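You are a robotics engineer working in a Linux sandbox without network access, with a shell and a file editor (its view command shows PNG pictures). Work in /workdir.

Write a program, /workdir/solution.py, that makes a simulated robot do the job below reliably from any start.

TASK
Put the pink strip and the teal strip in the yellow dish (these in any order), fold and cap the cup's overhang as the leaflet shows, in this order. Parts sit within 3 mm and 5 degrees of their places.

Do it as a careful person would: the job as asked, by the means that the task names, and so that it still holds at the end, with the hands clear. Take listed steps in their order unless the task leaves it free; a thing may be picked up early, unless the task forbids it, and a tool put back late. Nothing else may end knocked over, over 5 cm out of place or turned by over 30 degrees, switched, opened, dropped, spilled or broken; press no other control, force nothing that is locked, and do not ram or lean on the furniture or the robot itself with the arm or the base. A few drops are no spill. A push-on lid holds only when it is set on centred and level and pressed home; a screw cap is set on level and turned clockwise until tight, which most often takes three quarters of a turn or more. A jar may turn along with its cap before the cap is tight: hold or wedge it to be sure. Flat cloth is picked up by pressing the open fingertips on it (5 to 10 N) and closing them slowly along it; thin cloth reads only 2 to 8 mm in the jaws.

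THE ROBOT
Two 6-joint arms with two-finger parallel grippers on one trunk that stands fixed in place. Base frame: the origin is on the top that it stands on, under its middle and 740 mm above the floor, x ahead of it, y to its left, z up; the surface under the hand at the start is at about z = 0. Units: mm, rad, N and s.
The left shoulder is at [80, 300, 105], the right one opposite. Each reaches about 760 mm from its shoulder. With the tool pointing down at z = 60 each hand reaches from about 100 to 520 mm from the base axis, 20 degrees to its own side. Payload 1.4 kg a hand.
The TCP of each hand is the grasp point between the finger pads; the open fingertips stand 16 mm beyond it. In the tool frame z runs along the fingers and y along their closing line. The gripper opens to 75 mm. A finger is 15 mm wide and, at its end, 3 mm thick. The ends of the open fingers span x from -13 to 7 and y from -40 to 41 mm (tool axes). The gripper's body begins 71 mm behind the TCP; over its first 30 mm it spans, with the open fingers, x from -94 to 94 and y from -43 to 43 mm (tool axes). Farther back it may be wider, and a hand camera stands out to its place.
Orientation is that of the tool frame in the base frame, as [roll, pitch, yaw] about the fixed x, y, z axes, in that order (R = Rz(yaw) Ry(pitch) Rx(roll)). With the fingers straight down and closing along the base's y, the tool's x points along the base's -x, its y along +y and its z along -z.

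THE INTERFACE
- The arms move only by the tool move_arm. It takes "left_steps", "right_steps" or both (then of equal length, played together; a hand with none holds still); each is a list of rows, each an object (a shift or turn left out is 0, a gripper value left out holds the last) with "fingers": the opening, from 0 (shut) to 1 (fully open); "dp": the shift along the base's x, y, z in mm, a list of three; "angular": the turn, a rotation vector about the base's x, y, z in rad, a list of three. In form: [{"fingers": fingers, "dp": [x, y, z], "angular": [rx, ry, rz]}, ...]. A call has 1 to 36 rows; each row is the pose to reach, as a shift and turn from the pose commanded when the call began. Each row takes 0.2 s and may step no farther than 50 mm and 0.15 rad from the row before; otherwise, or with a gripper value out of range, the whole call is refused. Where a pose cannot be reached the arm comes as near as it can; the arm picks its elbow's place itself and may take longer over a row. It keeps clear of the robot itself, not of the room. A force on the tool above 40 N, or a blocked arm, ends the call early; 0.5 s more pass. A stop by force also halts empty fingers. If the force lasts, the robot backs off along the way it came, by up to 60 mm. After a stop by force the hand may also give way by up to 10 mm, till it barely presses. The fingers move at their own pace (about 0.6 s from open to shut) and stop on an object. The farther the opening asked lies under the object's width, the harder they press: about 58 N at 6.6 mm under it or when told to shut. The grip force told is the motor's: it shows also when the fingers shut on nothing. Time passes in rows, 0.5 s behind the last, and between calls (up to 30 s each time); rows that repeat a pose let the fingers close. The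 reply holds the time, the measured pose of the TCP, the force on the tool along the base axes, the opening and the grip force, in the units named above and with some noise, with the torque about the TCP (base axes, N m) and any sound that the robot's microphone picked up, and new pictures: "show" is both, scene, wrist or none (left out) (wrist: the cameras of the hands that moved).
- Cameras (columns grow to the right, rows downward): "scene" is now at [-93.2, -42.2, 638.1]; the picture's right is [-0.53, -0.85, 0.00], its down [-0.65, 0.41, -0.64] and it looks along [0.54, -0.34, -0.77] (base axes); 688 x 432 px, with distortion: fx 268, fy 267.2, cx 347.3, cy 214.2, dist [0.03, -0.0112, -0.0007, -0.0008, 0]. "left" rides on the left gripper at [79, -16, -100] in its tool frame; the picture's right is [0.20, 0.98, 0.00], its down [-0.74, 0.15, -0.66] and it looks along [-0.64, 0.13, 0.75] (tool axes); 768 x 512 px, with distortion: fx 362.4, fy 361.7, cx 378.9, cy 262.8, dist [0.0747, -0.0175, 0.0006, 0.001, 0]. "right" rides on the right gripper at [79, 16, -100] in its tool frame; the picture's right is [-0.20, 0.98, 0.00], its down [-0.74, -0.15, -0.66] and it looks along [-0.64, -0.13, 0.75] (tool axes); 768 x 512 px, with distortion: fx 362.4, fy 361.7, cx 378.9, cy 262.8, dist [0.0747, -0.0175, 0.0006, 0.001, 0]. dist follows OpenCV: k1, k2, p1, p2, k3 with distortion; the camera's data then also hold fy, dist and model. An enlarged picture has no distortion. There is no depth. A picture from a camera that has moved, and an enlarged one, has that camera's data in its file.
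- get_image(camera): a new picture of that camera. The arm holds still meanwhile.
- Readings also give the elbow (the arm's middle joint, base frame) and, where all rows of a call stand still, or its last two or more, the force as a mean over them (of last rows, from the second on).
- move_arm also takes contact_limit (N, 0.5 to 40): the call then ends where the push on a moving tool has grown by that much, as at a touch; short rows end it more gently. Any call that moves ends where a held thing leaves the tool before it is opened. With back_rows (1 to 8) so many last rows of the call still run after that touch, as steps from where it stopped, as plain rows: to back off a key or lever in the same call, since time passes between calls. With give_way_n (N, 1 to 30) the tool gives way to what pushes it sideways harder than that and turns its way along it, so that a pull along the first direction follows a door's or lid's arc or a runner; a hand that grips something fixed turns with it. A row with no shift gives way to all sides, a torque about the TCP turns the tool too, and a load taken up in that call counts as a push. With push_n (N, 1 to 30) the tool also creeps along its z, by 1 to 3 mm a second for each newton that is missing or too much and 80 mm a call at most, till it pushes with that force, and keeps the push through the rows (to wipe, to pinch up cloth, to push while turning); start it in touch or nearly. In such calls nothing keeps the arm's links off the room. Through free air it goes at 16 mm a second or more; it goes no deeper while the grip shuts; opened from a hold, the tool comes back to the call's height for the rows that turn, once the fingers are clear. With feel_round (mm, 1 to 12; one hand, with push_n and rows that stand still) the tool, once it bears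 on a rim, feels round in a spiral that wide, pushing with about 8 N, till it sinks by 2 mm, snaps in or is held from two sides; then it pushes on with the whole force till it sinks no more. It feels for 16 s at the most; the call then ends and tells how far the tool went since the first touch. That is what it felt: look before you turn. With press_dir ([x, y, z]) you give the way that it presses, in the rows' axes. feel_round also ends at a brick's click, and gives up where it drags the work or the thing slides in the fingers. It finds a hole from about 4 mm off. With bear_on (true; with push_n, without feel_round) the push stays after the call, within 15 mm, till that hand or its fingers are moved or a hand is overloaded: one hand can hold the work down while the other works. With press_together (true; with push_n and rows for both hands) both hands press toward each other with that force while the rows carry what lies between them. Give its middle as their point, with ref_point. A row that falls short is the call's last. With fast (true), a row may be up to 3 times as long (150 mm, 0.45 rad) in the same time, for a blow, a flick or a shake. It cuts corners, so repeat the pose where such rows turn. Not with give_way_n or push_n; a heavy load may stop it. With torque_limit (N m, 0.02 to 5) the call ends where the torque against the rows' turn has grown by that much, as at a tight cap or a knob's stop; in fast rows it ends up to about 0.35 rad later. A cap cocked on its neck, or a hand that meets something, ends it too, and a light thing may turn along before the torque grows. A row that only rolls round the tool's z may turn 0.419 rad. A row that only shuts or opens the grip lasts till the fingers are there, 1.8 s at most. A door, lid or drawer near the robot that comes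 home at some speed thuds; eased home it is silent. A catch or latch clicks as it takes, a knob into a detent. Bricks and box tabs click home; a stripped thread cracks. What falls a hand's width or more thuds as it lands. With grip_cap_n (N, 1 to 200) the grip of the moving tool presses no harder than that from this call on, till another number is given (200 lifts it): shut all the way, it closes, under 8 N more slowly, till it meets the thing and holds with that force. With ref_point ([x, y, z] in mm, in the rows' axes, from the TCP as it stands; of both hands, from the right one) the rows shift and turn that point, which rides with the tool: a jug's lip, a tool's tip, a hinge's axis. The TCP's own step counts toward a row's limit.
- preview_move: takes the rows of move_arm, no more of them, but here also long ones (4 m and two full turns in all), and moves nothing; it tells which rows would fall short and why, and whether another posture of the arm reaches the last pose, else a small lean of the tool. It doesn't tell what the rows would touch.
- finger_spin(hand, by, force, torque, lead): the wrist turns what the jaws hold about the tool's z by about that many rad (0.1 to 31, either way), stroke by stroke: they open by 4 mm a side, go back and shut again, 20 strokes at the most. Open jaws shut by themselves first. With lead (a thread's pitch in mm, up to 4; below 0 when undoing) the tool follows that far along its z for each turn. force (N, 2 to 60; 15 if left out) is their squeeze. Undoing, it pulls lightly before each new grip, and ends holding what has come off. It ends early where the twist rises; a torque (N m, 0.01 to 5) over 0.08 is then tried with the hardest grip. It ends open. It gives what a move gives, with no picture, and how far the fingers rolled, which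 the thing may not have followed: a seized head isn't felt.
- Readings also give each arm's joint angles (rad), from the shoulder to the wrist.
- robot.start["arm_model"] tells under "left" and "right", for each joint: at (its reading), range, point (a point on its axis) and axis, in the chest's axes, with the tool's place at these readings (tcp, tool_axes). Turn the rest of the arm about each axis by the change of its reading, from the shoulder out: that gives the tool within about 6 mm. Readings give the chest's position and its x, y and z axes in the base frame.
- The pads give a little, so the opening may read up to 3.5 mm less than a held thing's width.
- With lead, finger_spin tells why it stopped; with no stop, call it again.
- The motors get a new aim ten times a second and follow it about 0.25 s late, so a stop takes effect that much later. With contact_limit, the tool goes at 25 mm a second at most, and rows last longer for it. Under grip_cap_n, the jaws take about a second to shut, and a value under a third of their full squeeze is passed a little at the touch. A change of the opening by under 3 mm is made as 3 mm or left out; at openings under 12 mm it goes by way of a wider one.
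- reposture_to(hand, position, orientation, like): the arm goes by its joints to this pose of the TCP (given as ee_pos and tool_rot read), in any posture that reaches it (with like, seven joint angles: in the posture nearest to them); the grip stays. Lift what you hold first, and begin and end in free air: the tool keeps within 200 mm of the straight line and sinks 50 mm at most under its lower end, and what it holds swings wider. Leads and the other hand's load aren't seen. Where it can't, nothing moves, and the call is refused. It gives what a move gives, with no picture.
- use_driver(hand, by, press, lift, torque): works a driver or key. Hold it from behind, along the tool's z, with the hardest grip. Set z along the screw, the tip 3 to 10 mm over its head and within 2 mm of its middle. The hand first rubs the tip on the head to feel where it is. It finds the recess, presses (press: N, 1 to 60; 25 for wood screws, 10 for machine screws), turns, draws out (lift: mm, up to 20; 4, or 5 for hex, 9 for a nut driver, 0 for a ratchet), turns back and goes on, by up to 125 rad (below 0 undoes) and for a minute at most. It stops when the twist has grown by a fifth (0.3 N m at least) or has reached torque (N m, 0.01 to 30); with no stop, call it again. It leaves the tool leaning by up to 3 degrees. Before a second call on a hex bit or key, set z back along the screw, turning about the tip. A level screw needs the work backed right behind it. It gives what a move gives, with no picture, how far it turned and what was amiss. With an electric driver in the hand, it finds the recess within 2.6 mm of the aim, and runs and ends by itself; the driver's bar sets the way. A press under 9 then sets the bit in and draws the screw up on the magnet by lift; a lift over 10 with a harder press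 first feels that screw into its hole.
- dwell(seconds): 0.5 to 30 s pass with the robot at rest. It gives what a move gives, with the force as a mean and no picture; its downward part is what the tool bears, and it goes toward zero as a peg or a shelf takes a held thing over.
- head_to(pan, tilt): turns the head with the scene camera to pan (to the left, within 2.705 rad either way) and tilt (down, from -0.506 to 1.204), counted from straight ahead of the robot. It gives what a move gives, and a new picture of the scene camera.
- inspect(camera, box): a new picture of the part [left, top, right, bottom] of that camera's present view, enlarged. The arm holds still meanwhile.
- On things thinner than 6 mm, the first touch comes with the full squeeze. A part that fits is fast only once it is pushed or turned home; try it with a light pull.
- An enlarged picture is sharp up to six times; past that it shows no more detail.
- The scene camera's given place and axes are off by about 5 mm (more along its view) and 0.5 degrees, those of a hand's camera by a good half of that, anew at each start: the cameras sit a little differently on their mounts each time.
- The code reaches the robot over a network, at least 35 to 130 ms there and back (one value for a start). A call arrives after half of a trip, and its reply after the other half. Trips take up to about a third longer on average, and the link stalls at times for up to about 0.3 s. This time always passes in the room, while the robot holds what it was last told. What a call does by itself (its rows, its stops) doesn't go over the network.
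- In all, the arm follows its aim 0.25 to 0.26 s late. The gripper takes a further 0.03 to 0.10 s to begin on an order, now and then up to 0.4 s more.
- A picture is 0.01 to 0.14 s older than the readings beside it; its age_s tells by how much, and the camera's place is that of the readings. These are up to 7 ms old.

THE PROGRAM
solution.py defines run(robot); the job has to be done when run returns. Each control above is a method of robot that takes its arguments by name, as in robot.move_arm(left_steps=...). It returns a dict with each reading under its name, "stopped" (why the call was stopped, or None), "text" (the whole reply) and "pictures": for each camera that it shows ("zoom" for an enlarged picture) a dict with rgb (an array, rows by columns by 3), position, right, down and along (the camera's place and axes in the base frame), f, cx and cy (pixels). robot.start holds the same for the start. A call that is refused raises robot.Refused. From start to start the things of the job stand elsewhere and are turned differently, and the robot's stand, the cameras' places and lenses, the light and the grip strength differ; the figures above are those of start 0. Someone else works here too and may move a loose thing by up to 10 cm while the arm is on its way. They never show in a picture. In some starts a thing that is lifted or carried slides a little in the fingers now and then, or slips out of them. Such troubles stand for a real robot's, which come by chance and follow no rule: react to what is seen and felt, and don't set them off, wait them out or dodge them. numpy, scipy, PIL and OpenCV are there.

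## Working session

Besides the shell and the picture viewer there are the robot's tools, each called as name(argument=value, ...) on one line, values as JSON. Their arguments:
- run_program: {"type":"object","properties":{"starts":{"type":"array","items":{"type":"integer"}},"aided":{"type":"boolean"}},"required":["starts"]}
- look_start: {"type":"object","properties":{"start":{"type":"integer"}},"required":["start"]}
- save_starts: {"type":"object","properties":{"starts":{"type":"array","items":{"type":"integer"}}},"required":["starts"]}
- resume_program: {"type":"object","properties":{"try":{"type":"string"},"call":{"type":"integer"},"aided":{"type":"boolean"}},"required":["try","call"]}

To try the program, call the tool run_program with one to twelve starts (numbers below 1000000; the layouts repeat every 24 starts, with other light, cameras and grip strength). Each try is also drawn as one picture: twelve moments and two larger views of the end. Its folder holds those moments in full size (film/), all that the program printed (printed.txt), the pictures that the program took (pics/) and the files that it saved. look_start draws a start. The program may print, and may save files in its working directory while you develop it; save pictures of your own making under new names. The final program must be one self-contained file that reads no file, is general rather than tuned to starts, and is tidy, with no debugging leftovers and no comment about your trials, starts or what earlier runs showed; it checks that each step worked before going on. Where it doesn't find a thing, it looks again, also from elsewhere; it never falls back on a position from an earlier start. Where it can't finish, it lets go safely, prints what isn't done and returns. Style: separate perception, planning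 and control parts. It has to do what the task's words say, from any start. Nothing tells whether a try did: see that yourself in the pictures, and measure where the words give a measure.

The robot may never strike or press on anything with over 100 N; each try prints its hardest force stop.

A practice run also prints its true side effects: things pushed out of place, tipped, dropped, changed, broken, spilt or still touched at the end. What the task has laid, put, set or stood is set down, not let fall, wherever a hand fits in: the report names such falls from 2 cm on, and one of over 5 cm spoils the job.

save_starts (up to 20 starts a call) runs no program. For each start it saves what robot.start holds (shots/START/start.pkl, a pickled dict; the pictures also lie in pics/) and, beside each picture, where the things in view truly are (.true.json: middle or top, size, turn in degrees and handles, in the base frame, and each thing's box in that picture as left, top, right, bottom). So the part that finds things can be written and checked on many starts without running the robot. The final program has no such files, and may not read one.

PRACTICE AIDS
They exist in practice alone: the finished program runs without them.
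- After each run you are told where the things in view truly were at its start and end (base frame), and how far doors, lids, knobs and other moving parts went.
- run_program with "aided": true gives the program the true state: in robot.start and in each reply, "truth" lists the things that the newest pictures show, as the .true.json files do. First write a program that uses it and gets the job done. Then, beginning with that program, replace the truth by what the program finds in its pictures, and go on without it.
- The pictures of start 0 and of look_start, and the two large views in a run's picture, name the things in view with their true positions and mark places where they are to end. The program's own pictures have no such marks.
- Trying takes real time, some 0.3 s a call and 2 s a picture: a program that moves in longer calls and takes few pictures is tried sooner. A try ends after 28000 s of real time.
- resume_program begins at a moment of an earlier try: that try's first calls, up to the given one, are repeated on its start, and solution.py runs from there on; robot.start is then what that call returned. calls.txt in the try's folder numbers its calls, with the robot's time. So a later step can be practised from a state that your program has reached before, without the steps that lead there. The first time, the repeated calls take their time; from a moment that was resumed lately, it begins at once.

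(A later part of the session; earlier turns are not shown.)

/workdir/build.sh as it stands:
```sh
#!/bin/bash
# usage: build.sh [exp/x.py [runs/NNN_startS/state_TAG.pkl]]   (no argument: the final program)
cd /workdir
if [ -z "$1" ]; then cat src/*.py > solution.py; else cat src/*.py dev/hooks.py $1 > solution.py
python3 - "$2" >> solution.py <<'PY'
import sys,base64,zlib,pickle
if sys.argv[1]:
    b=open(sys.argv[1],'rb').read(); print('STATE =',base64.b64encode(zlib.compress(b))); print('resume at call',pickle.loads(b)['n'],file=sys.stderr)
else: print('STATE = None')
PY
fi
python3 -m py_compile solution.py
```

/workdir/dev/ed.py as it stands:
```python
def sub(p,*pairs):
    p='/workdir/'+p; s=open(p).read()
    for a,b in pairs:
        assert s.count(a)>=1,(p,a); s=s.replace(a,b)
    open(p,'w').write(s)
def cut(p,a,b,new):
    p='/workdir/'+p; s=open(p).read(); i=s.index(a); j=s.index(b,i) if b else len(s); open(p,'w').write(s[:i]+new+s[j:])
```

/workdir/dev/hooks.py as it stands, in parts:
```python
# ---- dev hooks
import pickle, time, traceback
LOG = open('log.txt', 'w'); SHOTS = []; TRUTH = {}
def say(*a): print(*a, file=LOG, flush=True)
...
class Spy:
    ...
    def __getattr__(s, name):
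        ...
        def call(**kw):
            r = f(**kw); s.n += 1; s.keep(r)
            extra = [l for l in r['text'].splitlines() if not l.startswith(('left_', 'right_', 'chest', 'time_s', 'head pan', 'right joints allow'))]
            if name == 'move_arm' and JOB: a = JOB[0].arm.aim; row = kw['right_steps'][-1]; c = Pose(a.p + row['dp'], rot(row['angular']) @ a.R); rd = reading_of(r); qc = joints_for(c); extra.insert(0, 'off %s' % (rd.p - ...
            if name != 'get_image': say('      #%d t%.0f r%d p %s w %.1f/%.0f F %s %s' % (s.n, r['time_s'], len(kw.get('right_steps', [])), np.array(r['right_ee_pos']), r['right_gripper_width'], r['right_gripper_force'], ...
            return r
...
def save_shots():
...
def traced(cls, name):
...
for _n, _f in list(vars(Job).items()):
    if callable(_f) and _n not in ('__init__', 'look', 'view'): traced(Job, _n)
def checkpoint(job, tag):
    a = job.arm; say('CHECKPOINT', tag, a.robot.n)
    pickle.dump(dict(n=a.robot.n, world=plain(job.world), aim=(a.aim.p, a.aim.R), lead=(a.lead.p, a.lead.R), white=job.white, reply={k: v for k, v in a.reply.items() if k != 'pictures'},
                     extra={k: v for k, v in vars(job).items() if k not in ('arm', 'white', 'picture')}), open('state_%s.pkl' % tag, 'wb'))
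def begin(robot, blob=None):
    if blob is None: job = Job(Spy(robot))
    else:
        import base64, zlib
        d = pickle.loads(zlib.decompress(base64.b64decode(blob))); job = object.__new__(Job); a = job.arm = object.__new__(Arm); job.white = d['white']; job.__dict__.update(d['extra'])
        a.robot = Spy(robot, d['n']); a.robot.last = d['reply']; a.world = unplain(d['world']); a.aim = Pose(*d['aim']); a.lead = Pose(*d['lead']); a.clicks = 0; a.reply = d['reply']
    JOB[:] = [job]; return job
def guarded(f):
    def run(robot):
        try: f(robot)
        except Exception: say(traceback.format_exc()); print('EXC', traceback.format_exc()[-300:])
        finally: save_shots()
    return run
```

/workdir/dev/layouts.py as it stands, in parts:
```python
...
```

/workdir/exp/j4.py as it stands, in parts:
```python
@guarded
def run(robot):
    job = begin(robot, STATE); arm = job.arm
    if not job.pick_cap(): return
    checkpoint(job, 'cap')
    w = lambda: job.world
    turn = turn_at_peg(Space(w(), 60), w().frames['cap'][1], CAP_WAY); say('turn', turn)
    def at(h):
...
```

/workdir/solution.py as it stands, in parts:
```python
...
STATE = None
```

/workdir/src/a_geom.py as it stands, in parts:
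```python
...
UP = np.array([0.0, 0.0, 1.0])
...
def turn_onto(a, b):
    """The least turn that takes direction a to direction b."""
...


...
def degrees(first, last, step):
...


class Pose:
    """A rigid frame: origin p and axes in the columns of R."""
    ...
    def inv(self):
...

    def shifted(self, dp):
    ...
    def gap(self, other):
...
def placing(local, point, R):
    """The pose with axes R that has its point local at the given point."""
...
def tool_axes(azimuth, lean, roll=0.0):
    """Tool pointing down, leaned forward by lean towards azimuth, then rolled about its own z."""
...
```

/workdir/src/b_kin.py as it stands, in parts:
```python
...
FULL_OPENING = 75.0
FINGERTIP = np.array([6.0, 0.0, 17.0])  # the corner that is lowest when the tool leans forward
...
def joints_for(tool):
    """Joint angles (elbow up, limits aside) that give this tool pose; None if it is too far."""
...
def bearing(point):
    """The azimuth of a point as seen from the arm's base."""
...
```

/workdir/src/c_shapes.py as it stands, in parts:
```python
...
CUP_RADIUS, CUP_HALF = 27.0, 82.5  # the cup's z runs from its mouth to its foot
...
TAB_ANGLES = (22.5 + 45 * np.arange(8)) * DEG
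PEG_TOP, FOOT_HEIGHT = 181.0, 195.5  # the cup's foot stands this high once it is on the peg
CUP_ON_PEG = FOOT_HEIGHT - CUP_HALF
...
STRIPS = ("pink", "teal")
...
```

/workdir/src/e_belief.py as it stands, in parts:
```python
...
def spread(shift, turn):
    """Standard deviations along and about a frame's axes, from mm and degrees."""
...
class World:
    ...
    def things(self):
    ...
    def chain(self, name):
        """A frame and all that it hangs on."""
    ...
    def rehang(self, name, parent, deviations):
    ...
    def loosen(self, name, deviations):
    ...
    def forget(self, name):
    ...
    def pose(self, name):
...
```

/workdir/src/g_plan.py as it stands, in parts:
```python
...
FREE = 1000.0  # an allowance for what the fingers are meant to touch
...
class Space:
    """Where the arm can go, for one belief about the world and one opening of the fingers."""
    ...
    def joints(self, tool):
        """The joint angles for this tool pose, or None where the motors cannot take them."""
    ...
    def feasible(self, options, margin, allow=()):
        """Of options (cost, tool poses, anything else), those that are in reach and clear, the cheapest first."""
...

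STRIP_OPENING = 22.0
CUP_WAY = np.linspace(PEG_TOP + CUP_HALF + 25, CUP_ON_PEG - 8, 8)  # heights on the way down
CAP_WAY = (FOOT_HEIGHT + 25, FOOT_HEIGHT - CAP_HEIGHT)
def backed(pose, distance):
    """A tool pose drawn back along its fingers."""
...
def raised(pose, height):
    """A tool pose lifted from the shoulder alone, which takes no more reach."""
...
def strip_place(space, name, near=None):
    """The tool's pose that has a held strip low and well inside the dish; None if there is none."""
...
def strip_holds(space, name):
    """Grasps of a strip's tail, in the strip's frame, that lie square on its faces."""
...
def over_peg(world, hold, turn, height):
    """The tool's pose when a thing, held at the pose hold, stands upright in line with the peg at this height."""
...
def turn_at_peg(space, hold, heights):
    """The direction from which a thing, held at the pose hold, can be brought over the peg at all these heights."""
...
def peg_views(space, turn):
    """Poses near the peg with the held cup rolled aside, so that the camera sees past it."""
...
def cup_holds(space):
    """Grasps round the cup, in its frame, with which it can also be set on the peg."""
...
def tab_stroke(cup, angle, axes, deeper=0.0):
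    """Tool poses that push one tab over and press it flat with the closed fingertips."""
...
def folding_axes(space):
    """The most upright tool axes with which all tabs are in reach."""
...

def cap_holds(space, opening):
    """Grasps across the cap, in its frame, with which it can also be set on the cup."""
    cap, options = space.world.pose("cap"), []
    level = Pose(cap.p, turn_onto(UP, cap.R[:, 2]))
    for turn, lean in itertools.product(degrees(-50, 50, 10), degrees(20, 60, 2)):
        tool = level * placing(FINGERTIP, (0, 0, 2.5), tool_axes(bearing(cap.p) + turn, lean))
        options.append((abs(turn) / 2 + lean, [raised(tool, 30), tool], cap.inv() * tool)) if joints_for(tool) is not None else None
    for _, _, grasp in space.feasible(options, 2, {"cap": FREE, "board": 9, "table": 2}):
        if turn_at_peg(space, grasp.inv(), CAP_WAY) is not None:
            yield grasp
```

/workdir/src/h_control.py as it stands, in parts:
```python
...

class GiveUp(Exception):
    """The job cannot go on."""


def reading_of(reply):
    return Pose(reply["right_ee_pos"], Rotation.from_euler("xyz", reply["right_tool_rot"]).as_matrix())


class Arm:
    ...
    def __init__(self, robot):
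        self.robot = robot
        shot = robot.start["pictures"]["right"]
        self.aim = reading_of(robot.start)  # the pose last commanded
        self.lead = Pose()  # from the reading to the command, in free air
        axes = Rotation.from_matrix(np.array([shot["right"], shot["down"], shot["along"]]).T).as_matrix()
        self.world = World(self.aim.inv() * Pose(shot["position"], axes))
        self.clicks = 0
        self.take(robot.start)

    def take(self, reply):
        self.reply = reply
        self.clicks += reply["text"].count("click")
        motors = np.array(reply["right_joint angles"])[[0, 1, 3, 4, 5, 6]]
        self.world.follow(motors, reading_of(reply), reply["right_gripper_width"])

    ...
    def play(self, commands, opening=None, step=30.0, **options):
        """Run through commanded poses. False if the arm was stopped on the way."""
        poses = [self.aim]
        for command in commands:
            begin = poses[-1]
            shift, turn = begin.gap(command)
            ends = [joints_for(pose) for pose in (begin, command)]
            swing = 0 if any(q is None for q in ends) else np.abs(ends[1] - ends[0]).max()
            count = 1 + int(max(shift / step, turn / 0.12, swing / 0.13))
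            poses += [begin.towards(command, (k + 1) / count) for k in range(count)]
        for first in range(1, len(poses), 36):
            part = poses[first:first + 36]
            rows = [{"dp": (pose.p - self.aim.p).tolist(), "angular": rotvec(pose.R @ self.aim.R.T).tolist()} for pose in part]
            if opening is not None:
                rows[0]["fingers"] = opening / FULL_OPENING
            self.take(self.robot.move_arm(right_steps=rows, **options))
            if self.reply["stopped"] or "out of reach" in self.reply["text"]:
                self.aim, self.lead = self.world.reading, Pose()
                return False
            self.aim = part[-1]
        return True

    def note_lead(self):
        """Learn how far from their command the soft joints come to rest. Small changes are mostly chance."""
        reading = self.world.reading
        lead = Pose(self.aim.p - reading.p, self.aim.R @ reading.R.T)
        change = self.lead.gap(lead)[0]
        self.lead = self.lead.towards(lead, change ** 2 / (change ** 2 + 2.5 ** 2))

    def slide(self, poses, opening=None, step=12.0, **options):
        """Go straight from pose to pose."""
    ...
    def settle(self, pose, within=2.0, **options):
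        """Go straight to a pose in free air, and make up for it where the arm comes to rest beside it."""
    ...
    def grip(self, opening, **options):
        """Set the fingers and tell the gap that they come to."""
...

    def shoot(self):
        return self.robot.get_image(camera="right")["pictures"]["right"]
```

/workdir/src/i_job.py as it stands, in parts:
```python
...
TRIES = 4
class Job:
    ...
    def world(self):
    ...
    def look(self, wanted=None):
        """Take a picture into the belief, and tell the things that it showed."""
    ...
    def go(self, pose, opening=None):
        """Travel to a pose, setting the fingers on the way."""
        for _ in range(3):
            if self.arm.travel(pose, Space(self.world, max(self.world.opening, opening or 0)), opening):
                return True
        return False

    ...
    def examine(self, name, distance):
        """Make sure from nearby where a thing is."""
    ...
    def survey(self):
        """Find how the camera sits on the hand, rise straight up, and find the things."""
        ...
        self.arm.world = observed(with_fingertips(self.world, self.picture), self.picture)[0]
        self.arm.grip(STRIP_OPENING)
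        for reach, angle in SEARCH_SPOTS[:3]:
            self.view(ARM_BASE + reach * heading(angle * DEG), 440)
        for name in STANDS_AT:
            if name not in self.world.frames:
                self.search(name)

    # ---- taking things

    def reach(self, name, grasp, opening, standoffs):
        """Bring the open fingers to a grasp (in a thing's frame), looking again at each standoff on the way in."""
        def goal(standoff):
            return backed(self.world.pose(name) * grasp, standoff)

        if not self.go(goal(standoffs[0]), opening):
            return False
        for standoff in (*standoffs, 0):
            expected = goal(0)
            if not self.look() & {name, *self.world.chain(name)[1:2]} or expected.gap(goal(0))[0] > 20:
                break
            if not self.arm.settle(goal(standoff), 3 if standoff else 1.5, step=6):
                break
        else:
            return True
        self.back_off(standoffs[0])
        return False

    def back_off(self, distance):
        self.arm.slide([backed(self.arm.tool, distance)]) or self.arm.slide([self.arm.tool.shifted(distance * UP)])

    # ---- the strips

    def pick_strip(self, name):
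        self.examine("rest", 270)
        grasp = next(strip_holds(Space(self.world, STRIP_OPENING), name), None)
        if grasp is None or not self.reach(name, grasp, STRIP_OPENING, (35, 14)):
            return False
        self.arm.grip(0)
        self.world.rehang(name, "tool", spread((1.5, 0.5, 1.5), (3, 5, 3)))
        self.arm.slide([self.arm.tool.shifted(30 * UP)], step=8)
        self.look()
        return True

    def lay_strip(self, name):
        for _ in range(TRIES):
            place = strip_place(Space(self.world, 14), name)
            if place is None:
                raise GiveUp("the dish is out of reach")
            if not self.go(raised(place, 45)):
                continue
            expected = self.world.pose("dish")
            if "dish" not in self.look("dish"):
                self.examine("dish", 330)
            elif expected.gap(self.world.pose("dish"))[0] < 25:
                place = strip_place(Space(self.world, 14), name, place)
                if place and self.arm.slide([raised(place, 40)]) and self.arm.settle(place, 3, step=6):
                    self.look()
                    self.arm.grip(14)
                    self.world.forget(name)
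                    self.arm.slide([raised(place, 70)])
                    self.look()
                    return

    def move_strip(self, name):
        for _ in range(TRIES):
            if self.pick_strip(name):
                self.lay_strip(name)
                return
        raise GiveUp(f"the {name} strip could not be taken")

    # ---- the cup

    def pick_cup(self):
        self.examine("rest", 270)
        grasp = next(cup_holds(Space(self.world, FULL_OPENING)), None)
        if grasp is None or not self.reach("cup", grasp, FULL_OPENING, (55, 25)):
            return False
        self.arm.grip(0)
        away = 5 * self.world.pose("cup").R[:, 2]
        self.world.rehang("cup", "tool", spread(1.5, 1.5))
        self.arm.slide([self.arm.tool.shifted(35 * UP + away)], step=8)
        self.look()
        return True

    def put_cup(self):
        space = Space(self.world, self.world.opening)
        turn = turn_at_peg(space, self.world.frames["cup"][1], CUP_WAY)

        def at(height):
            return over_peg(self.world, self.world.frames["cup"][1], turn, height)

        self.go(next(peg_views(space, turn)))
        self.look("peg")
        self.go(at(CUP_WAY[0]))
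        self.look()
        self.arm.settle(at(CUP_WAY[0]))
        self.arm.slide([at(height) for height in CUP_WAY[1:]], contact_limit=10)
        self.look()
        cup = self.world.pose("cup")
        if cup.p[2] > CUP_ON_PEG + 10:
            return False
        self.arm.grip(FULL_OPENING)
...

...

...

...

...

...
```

```bash
cd /workdir && cp -r src /workdir/exp/src_ctx4 && python3 - <<'EOF'
import sys; sys.path.insert(0,'dev')
from ed import *
sub('src/h_control.py',
('''def reading_of(reply):''','''class Dropped(Exception):
    """The thing in hand is gone."""


def reading_of(reply):'''),
('''        self.clicks = 0
        self.take(robot.start)
''','''        self.clicks = 0
        self.load = None  # the thing in hand
        self.take(robot.start)
'''),
('''        self.clicks += reply["text"].count("click")
''','''        self.clicks += reply["text"].count("click") + reply["text"].count("snap")
'''),
('''                self.aim, self.lead = self.world.reading, Pose()
                return False
            self.aim = part[-1]
        return True
''','''                self.aim, self.lead = self.world.reading, Pose()
                self.check_load()
                return False
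            self.aim = part[-1]
            self.check_load()
        return True

    def check_load(self):
        if self.load and self.world.opening < LEAST_WIDTH[self.load]:
            raise Dropped
'''),
('''    def shoot(self):''','''    def seize(self, name, squeeze):
        """Shut the fingers on a thing. False if they do not meet it."""
        self.grip(0, grip_cap_n=squeeze)
        if self.world.opening >= LEAST_WIDTH[name]:
            self.load = name
            self.world.rehang(name, "tool", GRASP_SPREAD[name])
        return self.load is not None

    def release(self, opening):
        self.load = None
        self.grip(opening)

    def shoot(self):'''),
('''class GiveUp(Exception):''','''LEAST_WIDTH = {"pink": 0.2, "teal": 0.2, "cup": 45, "cap": 45}  # what the jaws read while they hold a thing
GRASP_SPREAD = {"cup": spread(1.5, 1.5), "cap": spread(1.5, (3, 3, 0)), **dict.fromkeys(STRIPS, spread((1.5, 0.5, 1.5), (3, 5, 3)))}


class GiveUp(Exception):'''))
cut('src/i_job.py','    # ---- taking things',None,'''    # ---- taking things

    def reach(self, name, grasp, opening, standoffs):
        """Bring the open fingers to a grasp (in a thing's frame), looking again at each standoff on the way in."""
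        def goal(standoff):
            return backed(self.world.pose(name) * grasp, standoff)

        if not self.go(goal(standoffs[0]), opening):
            return False
        for standoff in (*standoffs, 0):
            expected = goal(0)
            if not self.look() & {name, *self.world.chain(name)[1:2]} or expected.gap(goal(0))[0] > 20:
                break
            if not self.arm.settle(goal(standoff), 3 if standoff else 1.5, step=6):
                break
        else:
            return True
        self.back_off(standoffs[0])
        return False

    def back_off(self, distance):
        """Draw the hand back along its fingers, or else upward."""
        space, tool = Space(self.world, self.world.opening), self.arm.tool
        poses = (backed(tool, distance), backed(tool, distance / 2).shifted(distance / 2 * UP), raised(tool, distance))
        self.arm.slide([next((pose for pose in poses if space.joints(pose) is not None), poses[-1])])

    def take(self, name, grasp, opening, standoffs, squeeze):
        """Grasp a thing. If the fingers miss it, open them and draw back."""
        if grasp is None or not self.reach(name, grasp, opening, standoffs):
            return False
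        if not self.arm.seize(name, squeeze):
            self.arm.grip(opening)
            self.back_off(standoffs[0])
        return self.arm.load is not None

    def move(self, name, pick, put):
        """Pick a thing up and put it in its place, trying each again where it fails."""
        for _ in range(2 * TRIES):
            try:
                if (self.arm.load or pick(name)) and put(name):
                    return
            except Dropped:
                self.arm.load = None
                self.world.forget(name)
                self.look()
                raise GiveUp(f"the {name} was dropped")
        raise GiveUp(f"the {name} could not be put in its place")

    # ---- the strips

    def pick_strip(self, name):
        self.examine("rest", 270)
        if not self.take(name, next(strip_holds(Space(self.world, STRIP_OPENING), name), None), STRIP_OPENING, (35, 14), 200):
            return False
        self.arm.slide([self.arm.tool.shifted(30 * UP)], step=8)
        self.look()
        return True

    def put_strip(self, name):
        place = strip_place(Space(self.world, 14), name)
        if place is None or not self.go(raised(place, 45)):
            return False
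        expected = self.world.pose("dish")
        if "dish" not in self.look("dish"):
            self.examine("dish", 330)
            return False
        place = strip_place(Space(self.world, 14), name, place)
        if expected.gap(self.world.pose("dish"))[0] > 25 or place is None:
            return False
        if not (self.arm.slide([raised(place, 40)]) and self.arm.settle(place, 3, step=6)):
            self.arm.slide([raised(place, 45)])
            return False
        self.arm.release(14)
        self.world.forget(name)
        self.arm.slide([raised(place, 70)])
        self.look()
        return True

    # ---- the cup

    def pick_cup(self, name):
        self.examine("rest", 270)
        away = 5 * self.world.pose("cup").R[:, 2]
        if not self.take(name, next(cup_holds(Space(self.world, FULL_OPENING)), None), FULL_OPENING, (55, 25), 200):
            return False
        self.arm.slide([self.arm.tool.shifted(35 * UP + away)], step=8)
        self.look()
        return True

    def put_cup(self, name):
        space = Space(self.world, self.world.opening)
        turn = turn_at_peg(space, self.world.frames[name][1], CUP_WAY)
        if turn is None:
            raise GiveUp("the peg is out of reach")

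        def at(height):
            return over_peg(self.world, self.world.frames[name][1], turn, height)

        view = next(peg_views(space, turn), None)
        if view is None or not self.go(view) or "peg" not in self.look("peg"):
            self.examine("peg", 330)
        if not self.go(at(CUP_WAY[0])):
            return False
        self.look()
        self.arm.settle(at(CUP_WAY[0]))
        self.arm.slide([at(height) for height in CUP_WAY[1:]], contact_limit=10)
        self.look()
        cup = self.world.pose("cup")
        if cup.p[2] > CUP_ON_PEG + 10:
            self.arm.slide([at(height) for height in CUP_WAY[::-1] if height > cup.p[2]])
            return False
        self.arm.release(FULL_OPENING)
        seat = Pose(self.world.pose("peg").p + CUP_ON_PEG * UP, turn_onto(cup.R[:, 2], UP) @ cup.R)
        self.world.place("cup", "peg", self.world.pose("peg").inv() * seat, spread((1.2, 1.2, 0.2), (0.6, 0.6, 2)))
        self.back_off(70)
        self.look()
        return True

    # ---- the tabs

    def fold_tab(self, angle, axes, deeper):
        """Push a tab over and press it flat. False if it is not heard to click."""
        clicks = self.arm.clicks
        self.arm.slide(tab_stroke(self.world.pose("cup"), angle, axes)[:1])
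        self.look()
        self.arm.slide(tab_stroke(self.world.pose("cup"), angle, axes, deeper), step=4)
        return self.arm.clicks > clicks

    def fold_tabs(self):
        axes = folding_axes(Space(self.world, 0))
        if axes is None or not self.go(tab_stroke(self.world.pose("cup"), 0, axes)[-1].shifted(15 * UP), 0):
            raise GiveUp("the tabs are out of reach")
        self.arm.clicks, standing = 0, [*TAB_ANGLES[::2], *TAB_ANGLES[1::2]]
        for deeper in (0, 2, 4):
            standing = [angle for angle in standing if self.arm.clicks < len(TAB_ANGLES) and not self.fold_tab(angle, axes, deeper)]
        if self.arm.clicks < len(TAB_ANGLES):
            raise GiveUp("not all tabs are folded")

    # ---- the cap

    def pick_cap(self, name):
        self.examine(name, 240)
        if not self.take(name, next(cap_holds(Space(self.world, CAP_OPENING)), None), CAP_OPENING, (40, 18), 25):
            return False
        self.arm.slide([raised(self.arm.tool, 40)], step=8)
        self.look()
        return True

    def put_cap(self, name):
        turn = turn_at_peg(Space(self.world, self.world.opening), self.world.frames[name][1], CAP_WAY)
        if turn is None:
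            raise GiveUp("the cup is out of reach")

        def at(height):
            aside = (self.world.pose("cup")(CUP_HALF * UP) - self.world.pose("peg").p) * [1, 1, 0]
            return over_peg(self.world, self.world.frames[name][1], turn, FOOT_HEIGHT + height).shifted(aside)

        if not self.go(at(25)):
            return False
        self.look()
        self.arm.settle(at(8), step=4)
        self.look()
        self.arm.clicks = 0
        self.arm.slide([at(-6)], step=2)
        for depth in (14, 19, 24, 30):
            self.look()
            if not self.arm.slide([at(-depth)], step=3) or self.arm.clicks:
                break
        self.arm.slide([at(-7)], step=4)
        if not self.arm.clicks:
            self.arm.slide([at(25)], step=4)
            return False
        self.arm.release(FULL_OPENING)
        self.world.rehang(name, "cup", spread(1, (2, 2, 0)))
        self.back_off(70)
        self.look()
        return True


def run(robot):
    job = Job(robot)
    try:
        job.survey()
        for name in STRIPS:
            job.move(name, job.pick_strip, job.put_strip)
        job.move("cup", job.pick_cup, job.put_cup)
        job.fold_tabs()
        job.move("cap", job.pick_cap, job.put_cap)
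    except GiveUp as reason:
        print("Not done:", reason)
''')
sub('src/i_job.py',('''        for _ in range(3):
            if self.arm.travel''','''        if self.arm.load:  # it may slide in the fingers
            self.world.loosen(self.arm.load, GRASP_SPREAD[self.arm.load])
        for _ in range(3):
            if self.arm.travel'''))
cut('src/g_plan.py','def cap_holds',None,'''def cap_holds(space):
    """Grasps across the cap, in its frame, with which it can also be set on the cup."""
    cap, options = space.world.pose("cap"), []
    level = Pose(cap.p, turn_onto(UP, cap.R[:, 2]))
    for turn, lean in itertools.product(degrees(-50, 50, 10), degrees(20, 60, 2)):
        tool = level * placing(FINGERTIP, (0, 0, 2.5), tool_axes(bearing(cap.p) + turn, lean))
        if joints_for(tool) is not None:
            options.append((abs(turn) / 2 + lean, [raised(tool, 30), tool], cap.inv() * tool))
    for _, _, grasp in space.feasible(options, 2, {"cap": FREE, "board": 9, "table": 2}):
        if turn_at_peg(space, grasp.inv(), CAP_WAY) is not None:
            yield grasp
''')
sub('src/g_plan.py',('STRIP_OPENING = 22.0','STRIP_OPENING, CAP_OPENING = 22.0, 72.0'))
sub('dev/hooks.py',("a.clicks = 0; a.reply","a.clicks = 0; a.load = next((n for n in a.world.things() if a.world.frames[n][0] == 'tool'), None); a.reply"),
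("' | '.join(extra)[:200]","' | '.join(extra + ['STOPPED %s' % r['stopped']] * bool(r['stopped']))[:400]"),
("    if callable(_f) and _n not in ('__init__', 'look', 'view'): traced(Job, _n)","""    if callable(_f) and _n not in ('__init__', 'look', 'view'): traced(Job, _n)
def saving(name):
    f = getattr(Job, name)
    def g(s, *a, **k):
        checkpoint(s, '%s_%s_%d' % (name, a[0] if a and isinstance(a[0], str) else '', s.arm.robot.n)); return f(s, *a, **k)
    setattr(Job, name, g)
for _n in list(vars(Job)):
    if _n.startswith(('pick_', 'put_', 'fold_tabs')): saving(_n)"""),
("        except Exception: say(","        except GiveUp as e: say('GIVEUP', e); print('Not done:', e)\n        except Exception: say("),
("        finally: save_shots()","        finally: save_shots(); say('END', json.dumps(TRUTH))"),
("import pickle, time, traceback","import pickle, time, traceback, json"))
open('exp/all.py','w').write('''@guarded
def run(robot):
    job = begin(robot, STATE); first = globals().get('FIRST', 0)
    steps = [job.survey, *[lambda n=n: job.move(n, job.pick_strip, job.put_strip) for n in STRIPS], lambda: job.move("cup", job.pick_cup, job.put_cup), job.fold_tabs, lambda: job.move("cap", job.pick_cap, job.put_cap)]
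    for s in steps[first:]: s()
    say('DONE'); print('done')
''')
EOF
./build.sh exp/all.py
```

```text
(no output)
```

run_program(starts=[1,2,4,5,6,7], aided=true)

```text
start 1: the program ran to its end; ended at 133 s after 64 calls; force stops 0; side effects: af cup is still touched; picture: runs/023_start1/film.png
truly, at the start (base frame, mm): pink strip middle [212.0, -198.0, 84.0], turned -10.0 degrees; dish top [656.0, -134.0, 12.0], turned 23.0 degrees; teal strip middle [222.0, -167.0, 82.0], turned -176.0 degrees; purple cup peg middle [455.0, -161.0, 91.0], turned -88.0 degrees; slim cup middle [210.0, -185.0, 50.0], turned -93.0 degrees; gold foot cap middle [709.0, -284.0, 14.0], turned 63.0 degrees; fifth vinyl tab middle [298.0, -199.0, 73.0], turned to -4.0 degrees (shut 90.0, open 0.0); fourth vinyl tab middle [299.0, -180.0, 73.0], turned to -4.0 degrees (shut 90.0, open 0.0); eighth vinyl tab middle [298.0, -199.0, 27.0], turned to -4.0 degrees (shut 90.0, open 0.0); leaflet middle [504.0, 175.0, 133.0], turned 8.0 degrees; first vinyl tab middle [299.0, -180.0, 27.0], turned to -4.0 degrees (shut 90.0, open 0.0); wooden cup rest middle [216.0, -185.0, 23.0], turned -3.0 degrees; yellow dish middle [656.0, -134.0, 23.0], turned 23.0 degrees; small pine board middle [685.0, -170.0, 4.0], turned 7.0 degrees
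truly, at the end (base frame, mm): pink strip middle [664.0, -141.0, 15.0], turned -17.0 degrees; dish top [656.0, -134.0, 12.0], turned 23.0 degrees; teal strip middle [647.0, -139.0, 26.0], turned 52.0 degrees; purple cup peg middle [455.0, -161.0, 91.0], turned -88.0 degrees; slim cup middle [217.0, -183.0, 83.0], turned -93.0 degrees; gold foot cap middle [709.0, -284.0, 14.0], turned 63.0 degrees; eighth vinyl tab middle [304.0, -197.0, 60.0], turned to -4.0 degrees (shut 90.0, open 0.0); first vinyl tab middle [305.0, -178.0, 60.0], turned to -4.0 degrees (shut 90.0, open 0.0); sixth vinyl tab middle [303.0, -210.0, 93.0], turned to -4.0 degrees (shut 90.0, open 0.0); third vinyl tab middle [305.0, -164.0, 93.0], turned to -4.0 degrees (shut 90.0, open 0.0); fifth vinyl tab middle [304.0, -197.0, 107.0], turned to -4.0 degrees (shut 90.0, open 0.0); fourth vinyl tab middle [305.0, -178.0, 107.0], turned to -4.0 degrees (shut 90.0, open 0.0); wooden cup rest middle [216.0, -185.0, 23.0], turned -3.0 degrees; leaflet middle [504.0, 175.0, 133.0], turned 8.0 degrees; yellow dish middle [656.0, -134.0, 23.0], turned 23.0 degrees
truly, parts that move: fifth vinyl tab turns from 90 (shut) to 0 (open) degrees: -4 at the start, -4 to -4 on the way, -4 at the end; fourth vinyl tab turns from 90 (shut) to 0 (open) degrees: -4 at the start, -4 to -4 on the way, -4 at the end; eighth vinyl tab turns from 90 (shut) to 0 (open) degrees: -4 at the start, -4 to -4 on the way, -4 at the end; first vinyl tab turns from 90 (shut) to 0 (open) degrees: -4 at the start, -4 to -4 on the way, -4 at the end; third vinyl tab turns from 90 (shut) to 0 (open) degrees: -4 at the start, -4 to -4 on the way, -4 at the end; sixth vinyl tab turns from 90 (shut) to 0 (open) degrees: -4 at the start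, -4 to -4 on the way, -4 at the end; seventh vinyl tab turns from 90 (shut) to 0 (open) degrees: -4 at the start, -4 to -4 on the way, -4 at the end
Not done: the peg is out of reach

start 2: the program ran to its end; ended at 176 s after 74 calls; force stops 0; side effects: af cup is still touched; picture: runs/023_start2/film.png
truly, at the start (base frame, mm): pink strip middle [249.0, -175.0, 84.0], turned -3.0 degrees; dish top [677.0, -150.0, 12.0], turned -6.0 degrees; teal strip middle [255.0, -143.0, 82.0], turned -170.0 degrees; purple cup peg middle [456.0, -167.0, 91.0], turned -72.0 degrees; slim cup middle [246.0, -162.0, 50.0], turned -86.0 degrees; gold foot cap middle [592.0, -289.0, 14.0], turned -179.0 degrees; leaflet middle [410.0, 157.0, 133.0], turned 15.0 degrees; wooden cup rest middle [251.0, -161.0, 23.0], turned 4.0 degrees; small pine board middle [672.0, -195.0, 4.0], turned -6.0 degrees; yellow dish middle [677.0, -150.0, 23.0], turned -6.0 degrees
truly, at the end (base frame, mm): purple cup peg middle [456.0, -167.0, 91.0], turned -72.0 degrees; slim cup middle [251.0, -158.0, 82.0], turned -86.0 degrees; gold foot cap middle [592.0, -289.0, 14.0], turned -179.0 degrees; third vinyl tab middle [337.0, -130.0, 92.0], turned to -4.0 degrees (shut 90.0, open 0.0); fourth vinyl tab middle [338.0, -143.0, 106.0], turned to -4.0 degrees (shut 90.0, open 0.0); wooden cup rest middle [251.0, -161.0, 23.0], turned 4.0 degrees; leaflet middle [410.0, 157.0, 133.0], turned 15.0 degrees; small pine board middle [672.0, -195.0, 4.0], turned -6.0 degrees; yellow dish middle [677.0, -150.0, 23.0], turned -6.0 degrees
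truly, parts that move: fifth vinyl tab turns from 90 (shut) to 0 (open) degrees: -4 at the start, -4 to -4 on the way, -4 at the end; fourth vinyl tab turns from 90 (shut) to 0 (open) degrees: -4 at the start, -4 to -4 on the way, -4 at the end; sixth vinyl tab turns from 90 (shut) to 0 (open) degrees: -4 at the start, -4 to -4 on the way, -4 at the end; third vinyl tab turns from 90 (shut) to 0 (open) degrees: -4 at the start, -4 to -4 on the way, -4 at the end; seventh vinyl tab turns from 90 (shut) to 0 (open) degrees: -4 at the start, -4 to -4 on the way, -4 at the end; eighth vinyl tab turns from 90 (shut) to 0 (open) degrees: -4 at the start, -4 to -4 on the way, -4 at the end
Not done: the peg is out of reach

start 4: the program ran to its end; ended at 381 s after 221 calls; force stops 0; side effects: none; picture: runs/023_start4/film.png
truly, at the start (base frame, mm): pink strip middle [262.0, -187.0, 84.0], turned 0.0 degrees; dish top [748.0, -136.0, 12.0], turned 5.0 degrees; teal strip middle [266.0, -155.0, 82.0], turned -167.0 degrees; purple cup peg middle [507.0, -92.0, 91.0], turned 6.0 degrees; slim cup middle [258.0, -174.0, 50.0], turned -84.0 degrees; gold foot cap middle [734.0, -290.0, 14.0], turned -45.0 degrees; fourth vinyl tab middle [344.0, -155.0, 73.0], turned to -4.0 degrees (shut 90.0, open 0.0); leaflet middle [447.0, 119.0, 133.0], turned -3.0 degrees; wooden cup rest middle [263.0, -174.0, 23.0], turned 6.0 degrees; small pine board middle [753.0, -182.0, 4.0], turned 5.0 degrees; yellow dish middle [748.0, -136.0, 23.0], turned 5.0 degrees
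truly, at the end (base frame, mm): pink strip middle [744.0, -147.0, 15.0], turned -35.0 degrees; dish top [748.0, -136.0, 12.0], turned 5.0 degrees; teal strip middle [716.0, -133.0, 26.0], turned 50.0 degrees; purple cup peg middle [506.0, -92.0, 91.0], turned 6.0 degrees; slim cup middle [507.0, -92.0, 113.0], turned -61.0 degrees; gold foot cap middle [507.0, -92.0, 196.0], turned -32.0 degrees; leaflet middle [447.0, 119.0, 133.0], turned -3.0 degrees; wooden cup rest middle [263.0, -174.0, 23.0], turned 6.0 degrees; yellow dish middle [748.0, -136.0, 23.0], turned 5.0 degrees; small pine board middle [753.0, -182.0, 4.0], turned 5.0 degrees
truly, parts that move: fourth vinyl tab turns from 90 (shut) to 0 (open) degrees: -4 at the start, -4 to 90 on the way, 90 at the end; fifth vinyl tab turns from 90 (shut) to 0 (open) degrees: -4 at the start, -4 to 90 on the way, 89.9 at the end; sixth vinyl tab turns from 90 (shut) to 0 (open) degrees: -4 at the start, -4 to 90 on the way, 71 at the end; third vinyl tab turns from 90 (shut) to 0 (open) degrees: -4 at the start, -4 to 90 on the way, 89.4 at the end; seventh vinyl tab turns from 90 (shut) to 0 (open) degrees: -4 at the start, -4 to 90 on the way, 75.2 at the end; second vinyl tab turns from 90 (shut) to 0 (open) degrees: -4 at the start, -4 to 90 on the way, 90 at the end; first vinyl tab turns from 90 (shut) to 0 (open) degrees: -4 at the start, -4 to 90 on the way, 77.5 at the end; eighth vinyl tab turns from 90 (shut) to 0 (open) degrees: -4 at the start, -4 to 90 on the way, 77.9 at the end
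done

start 5: the program ran to its end; ended at 238 s after 113 calls; force stops 0; side effects: af cap is still touched; picture: runs/023_start5/film.png
truly, at the start (base frame, mm): pink strip middle [298.0, -219.0, 84.0], turned -16.0 degrees; dish top [741.0, -153.0, 12.0], turned -26.0 degrees; teal strip middle [311.0, -190.0, 82.0], turned 178.0 degrees; purple cup peg middle [492.0, -62.0, 91.0], turned -92.0 degrees; slim cup middle [298.0, -206.0, 50.0], turned -99.0 degrees; gold foot cap middle [615.0, -261.0, 14.0], turned 116.0 degrees; fifth vinyl tab middle [383.0, -229.0, 73.0], turned to -4.0 degrees (shut 90.0, open 0.0); sixth vinyl tab middle [381.0, -243.0, 60.0], turned to -4.0 degrees (shut 90.0, open 0.0); fourth vinyl tab middle [386.0, -210.0, 73.0], turned to -4.0 degrees (shut 90.0, open 0.0); seventh vinyl tab middle [381.0, -243.0, 41.0], turned to -4.0 degrees (shut 90.0, open 0.0); third vinyl tab middle [388.0, -197.0, 60.0], turned to -4.0 degrees (shut 90.0, open 0.0); wooden cup rest middle [303.0, -207.0, 23.0], turned -9.0 degrees; leaflet middle [442.0, 121.0, 133.0], turned 0.0 degrees; small pine board middle [721.0, -195.0, 4.0], turned -26.0 degrees; yellow dish middle [741.0, -153.0, 23.0], turned -26.0 degrees
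truly, at the end (base frame, mm): pink strip middle [732.0, -175.0, 15.0], turned -57.0 degrees; dish top [740.0, -155.0, 12.0], turned -27.0 degrees; teal strip middle [794.0, -179.0, 23.0], turned 71.0 degrees; purple cup peg middle [492.0, -62.0, 91.0], turned -92.0 degrees; slim cup middle [493.0, -61.0, 113.0], turned -61.0 degrees; gold foot cap middle [621.0, -261.0, 50.0], turned 116.0 degrees; small pine board middle [721.0, -195.0, 4.0], turned -26.0 degrees; yellow dish middle [740.0, -155.0, 23.0], turned -27.0 degrees; leaflet middle [442.0, 121.0, 133.0], turned 0.0 degrees; eighth vinyl tab middle [513.0, -59.0, 196.0], turned to 90.0 degrees (shut 90.0, open 0.0); fifth vinyl tab middle [480.0, -77.0, 196.0], turned to 90.0 degrees (shut 90.0, open 0.0); first vinyl tab middle [505.0, -45.0, 196.0], turned to 90.0 degrees (shut 90.0, open 0.0); fourth vinyl tab middle [472.0, -63.0, 196.0], turned to 90.0 degrees (shut 90.0, open 0.0); second vinyl tab middle [490.0, -41.0, 196.0], turned to 90.0 degrees (shut 90.0, open 0.0); third vinyl tab middle [477.0, -48.0, 196.0], turned to 90.0 degrees (shut 90.0, open 0.0); wooden cup rest middle [303.0, -207.0, 23.0], turned -9.0 degrees
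truly, parts that move: fifth vinyl tab turns from 90 (shut) to 0 (open) degrees: -4 at the start, -4 to 90 on the way, 90 at the end; sixth vinyl tab turns from 90 (shut) to 0 (open) degrees: -4 at the start, -4 to 90 on the way, 90 at the end; fourth vinyl tab turns from 90 (shut) to 0 (open) degrees: -4 at the start, -4 to 90 on the way, 90 at the end; seventh vinyl tab turns from 90 (shut) to 0 (open) degrees: -4 at the start, -4 to 90 on the way, 90 at the end; third vinyl tab turns from 90 (shut) to 0 (open) degrees: -4 at the start, -4 to 90 on the way, 90 at the end; eighth vinyl tab turns from 90 (shut) to 0 (open) degrees: -4 at the start, -4 to 90 on the way, 90 at the end; second vinyl tab turns from 90 (shut) to 0 (open) degrees: -4 at the start, -4 to 90 on the way, 90 at the end; first vinyl tab turns from 90 (shut) to 0 (open) degrees: -4 at the start, -4 to 90 on the way, 90 at the end
Not done: the cup is out of reach

start 6: the program ran to its end; ended at 136 s after 64 calls; force stops 0; side effects: af cup is still touched; picture: runs/023_start6/film.png
truly, at the start (base frame, mm): pink strip middle [226.0, -161.0, 84.0], turned -17.0 degrees; dish top [700.0, -131.0, 12.0], turned 4.0 degrees; teal strip middle [239.0, -132.0, 82.0], turned 176.0 degrees; purple cup peg middle [490.0, -149.0, 91.0], turned -178.0 degrees; slim cup middle [226.0, -148.0, 50.0], turned -101.0 degrees; gold foot cap middle [640.0, -290.0, 14.0], turned -32.0 degrees; sixth vinyl tab middle [308.0, -187.0, 60.0], turned to -4.0 degrees (shut 90.0, open 0.0); fifth vinyl tab middle [310.0, -174.0, 73.0], turned to -4.0 degrees (shut 90.0, open 0.0); fourth vinyl tab middle [314.0, -155.0, 73.0], turned to -4.0 degrees (shut 90.0, open 0.0); wooden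 cup rest middle [231.0, -149.0, 23.0], turned -11.0 degrees; leaflet middle [537.0, 171.0, 133.0], turned -19.0 degrees; small pine board middle [703.0, -176.0, 4.0], turned 4.0 degrees; yellow dish middle [700.0, -131.0, 23.0], turned 4.0 degrees
truly, at the end (base frame, mm): purple cup peg middle [490.0, -149.0, 91.0], turned -178.0 degrees; slim cup middle [230.0, -148.0, 83.0], turned -101.0 degrees; gold foot cap middle [640.0, -290.0, 14.0], turned -32.0 degrees; fourth vinyl tab middle [318.0, -155.0, 107.0], turned to -4.0 degrees (shut 90.0, open 0.0); third vinyl tab middle [321.0, -141.0, 93.0], turned to -4.0 degrees (shut 90.0, open 0.0); wooden cup rest middle [231.0, -149.0, 23.0], turned -11.0 degrees; leaflet middle [537.0, 171.0, 133.0], turned -19.0 degrees
truly, parts that move: sixth vinyl tab turns from 90 (shut) to 0 (open) degrees: -4 at the start, -4 to -4 on the way, -4 at the end; fifth vinyl tab turns from 90 (shut) to 0 (open) degrees: -4 at the start, -4 to -4 on the way, -4 at the end; fourth vinyl tab turns from 90 (shut) to 0 (open) degrees: -4 at the start, -4 to -4 on the way, -4 at the end; third vinyl tab turns from 90 (shut) to 0 (open) degrees: -4 at the start, -4 to -4 on the way, -4 at the end; seventh vinyl tab turns from 90 (shut) to 0 (open) degrees: -4 at the start, -4 to -4 on the way, -4 at the end; eighth vinyl tab turns from 90 (shut) to 0 (open) degrees: -4 at the start, -4 to -4 on the way, -4 at the end
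Not done: the peg is out of reach

start 7: the program ran to its end; ended at 265 s after 126 calls; force stops 0; side effects: none; picture: runs/023_start7/film.png
truly, at the start (base frame, mm): pink strip middle [275.0, -193.0, 84.0], turned -8.0 degrees; dish top [742.0, -141.0, 12.0], turned 178.0 degrees; teal strip middle [283.0, -162.0, 82.0], turned -174.0 degrees; purple cup peg middle [508.0, -77.0, 91.0], turned -4.0 degrees; slim cup middle [273.0, -180.0, 50.0], turned -91.0 degrees; gold foot cap middle [654.0, -266.0, 14.0], turned -45.0 degrees; sixth vinyl tab middle [360.0, -205.0, 60.0], turned to -4.0 degrees (shut 90.0, open 0.0); fifth vinyl tab middle [360.0, -191.0, 73.0], turned to -4.0 degrees (shut 90.0, open 0.0); seventh vinyl tab middle [360.0, -205.0, 41.0], turned to -4.0 degrees (shut 90.0, open 0.0); fourth vinyl tab middle [361.0, -172.0, 73.0], turned to -4.0 degrees (shut 90.0, open 0.0); eighth vinyl tab middle [360.0, -191.0, 27.0], turned to -4.0 degrees (shut 90.0, open 0.0); third vinyl tab middle [361.0, -158.0, 60.0], turned to -4.0 degrees (shut 90.0, open 0.0); first vinyl tab middle [361.0, -172.0, 27.0], turned to -4.0 degrees (shut 90.0, open 0.0); second vinyl tab middle [361.0, -158.0, 41.0], turned to -4.0 degrees (shut 90.0, open 0.0); leaflet middle [433.0, 140.0, 133.0], turned 11.0 degrees; wooden cup rest middle [278.0, -180.0, 23.0], turned -1.0 degrees
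truly, at the end (base frame, mm): pink strip middle [739.0, -161.0, 15.0], turned -33.0 degrees; dish top [742.0, -141.0, 12.0], turned 178.0 degrees; teal strip middle [712.0, -140.0, 27.0], turned 44.0 degrees; purple cup peg middle [508.0, -77.0, 91.0], turned -4.0 degrees; slim cup middle [509.0, -76.0, 113.0], turned -63.0 degrees; gold foot cap middle [509.0, -76.0, 195.0], turned -23.0 degrees; leaflet middle [433.0, 140.0, 133.0], turned 11.0 degrees; wooden cup rest middle [278.0, -180.0, 23.0], turned -1.0 degrees; yellow dish middle [742.0, -141.0, 23.0], turned 178.0 degrees; small pine board middle [768.0, -196.0, 4.0], turned -9.0 degrees
truly, parts that move: sixth vinyl tab turns from 90 (shut) to 0 (open) degrees: -4 at the start, -4 to 90 on the way, 90 at the end; fifth vinyl tab turns from 90 (shut) to 0 (open) degrees: -4 at the start, -4 to 90 on the way, 90 at the end; seventh vinyl tab turns from 90 (shut) to 0 (open) degrees: -4 at the start, -4 to 90 on the way, 90 at the end; fourth vinyl tab turns from 90 (shut) to 0 (open) degrees: -4 at the start, -4 to 90 on the way, 90 at the end; eighth vinyl tab turns from 90 (shut) to 0 (open) degrees: -4 at the start, -4 to 90 on the way, 90 at the end; third vinyl tab turns from 90 (shut) to 0 (open) degrees: -4 at the start, -4 to 90 on the way, 90 at the end; first vinyl tab turns from 90 (shut) to 0 (open) degrees: -4 at the start, -4 to 90 on the way, 90 at the end; second vinyl tab turns from 90 (shut) to 0 (open) degrees: -4 at the start, -4 to 90 on the way, 90 at the end
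done
```

```bash
cd /workdir && tail -n 22 runs/023_start1/log.txt | cut -c1-200 | grep -v ^END; cat /tmp/t4.py | head -30
```

```text
 > pick_cup cup
  > examine rest 270
   > go
      #53 t118 r36 p [ 191.4 -254.1  144.1] w 13.6/0 F [1. 0. 0.] off [ 1.4 -0.4  0.3] dq [-1  2 -1 -2  2  3]
    pic 20 #54 peg(1.1,0.0)[ 4. -3.] rest(0.9,0.0)[ 3. -1.] cup(1.0,0.1)[ 4. -2.  0.] 
  > take cup 75.0 200
   > reach cup 75.0
    > go 75.0
      #55 t124 r24 p [ 239.9 -187.1  105.1] w 74.9/0 F [-2. -1. -0.] off [-0.5 -0.6  0. ] dq [-1 -2  2  0  0 -1]
    pic 21 #56 rest(2.3,0.3)[ 3. -1.] cup(2.2,0.3)[ 4. -1.  0.] 
      #57 t125 r2 p [ 239.4 -187.   104.9] w 74.9/0 F [-2. -0. -2.] off [ 0.4 -0.8  0.1] dq [-2  0 -1  1  0 -1]
    pic 22 #58 rest(0.1,0.1)[ 3. -1.] cup(0.1,0.1)[ 4. -1.  0.] 
      #59 t127 r6 p [ 233.7 -187.3   75.5] w 74.9/0 F [ 1. -0.  0.] off [ 0.  -1.2  0.2] dq [-2  1 -1  2  1 -3]
    pic 23 #60 rest(1.1,0.2)[ 3. -1.] cup(1.1,0.2)[ 4. -1.  1.] 
      #61 t130 r6 p [ 229.6 -186.3   51. ] w 74.9/0 F [-0.  0.  1.] off [ 0.6 -1.4  0.1] dq [-2  2 -2  3  2 -1]
      #62 t131 r4 p [ 229.7 -185.7   51.1] w 53.2/53 F [ 1. -0.  0.] off [ 0.7 -0.8  0.2] dq [-2  2 -3  2  1 -2]
      #63 t133 r6 p [ 237.4 -184.4   84. ] w 53.2/54 F [ 0.  1. -3.] off [ 2.8  0.8 -1.7] dq [ 0  3 -1 -6  1  2]
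    pic 24 #64 cup(0.5,0.6)[ 4. -2.  1.] 
CHECKPOINT put_cup_cup_64 64
 > put_cup cup
GIVEUP the peg is out of reach
import sys; sys.path.insert(0,'/workdir/dev')
from layouts import *
def why(sp,q,allow,m):
    keep=sp.solids; bad=[]
    for nm in sorted(set(n for n,_ in keep)):
        sp.solids=[x for x in keep if x[0]==nm]
        if sp.clearance(q,allow)<m: bad.append(nm)
    sp.solids=keep; return bad
if __name__=='__main__':
  for n in map(int,sys.argv[1:]):
    w=layout(n); name='teal'; sp=Space(w,STRIP_OPENING); strip=w.pose(name); print(n)
    for flip in (0,np.pi):
      for swing in degrees(-70,70,14):
        grasp = placing(np.array([-1.0, 0, 9]), (0, 0, 11.5), axis_turn(1, np.pi + swing) @ axis_turn(2, flip)); tool=strip*grasp
        q=joints_for(tool); o=''
        for p in [backed(tool, 35), tool, tool.shifted(30 * UP)]:
            qq=sp.joints(p); o+=' X' if qq is None else ' %s'%why(sp,qq,{name: FREE, "cup": 6},8)
        print('  ',I(flip/DEG),I(swing/DEG),None if q is None else I(q/DEG),o)
```

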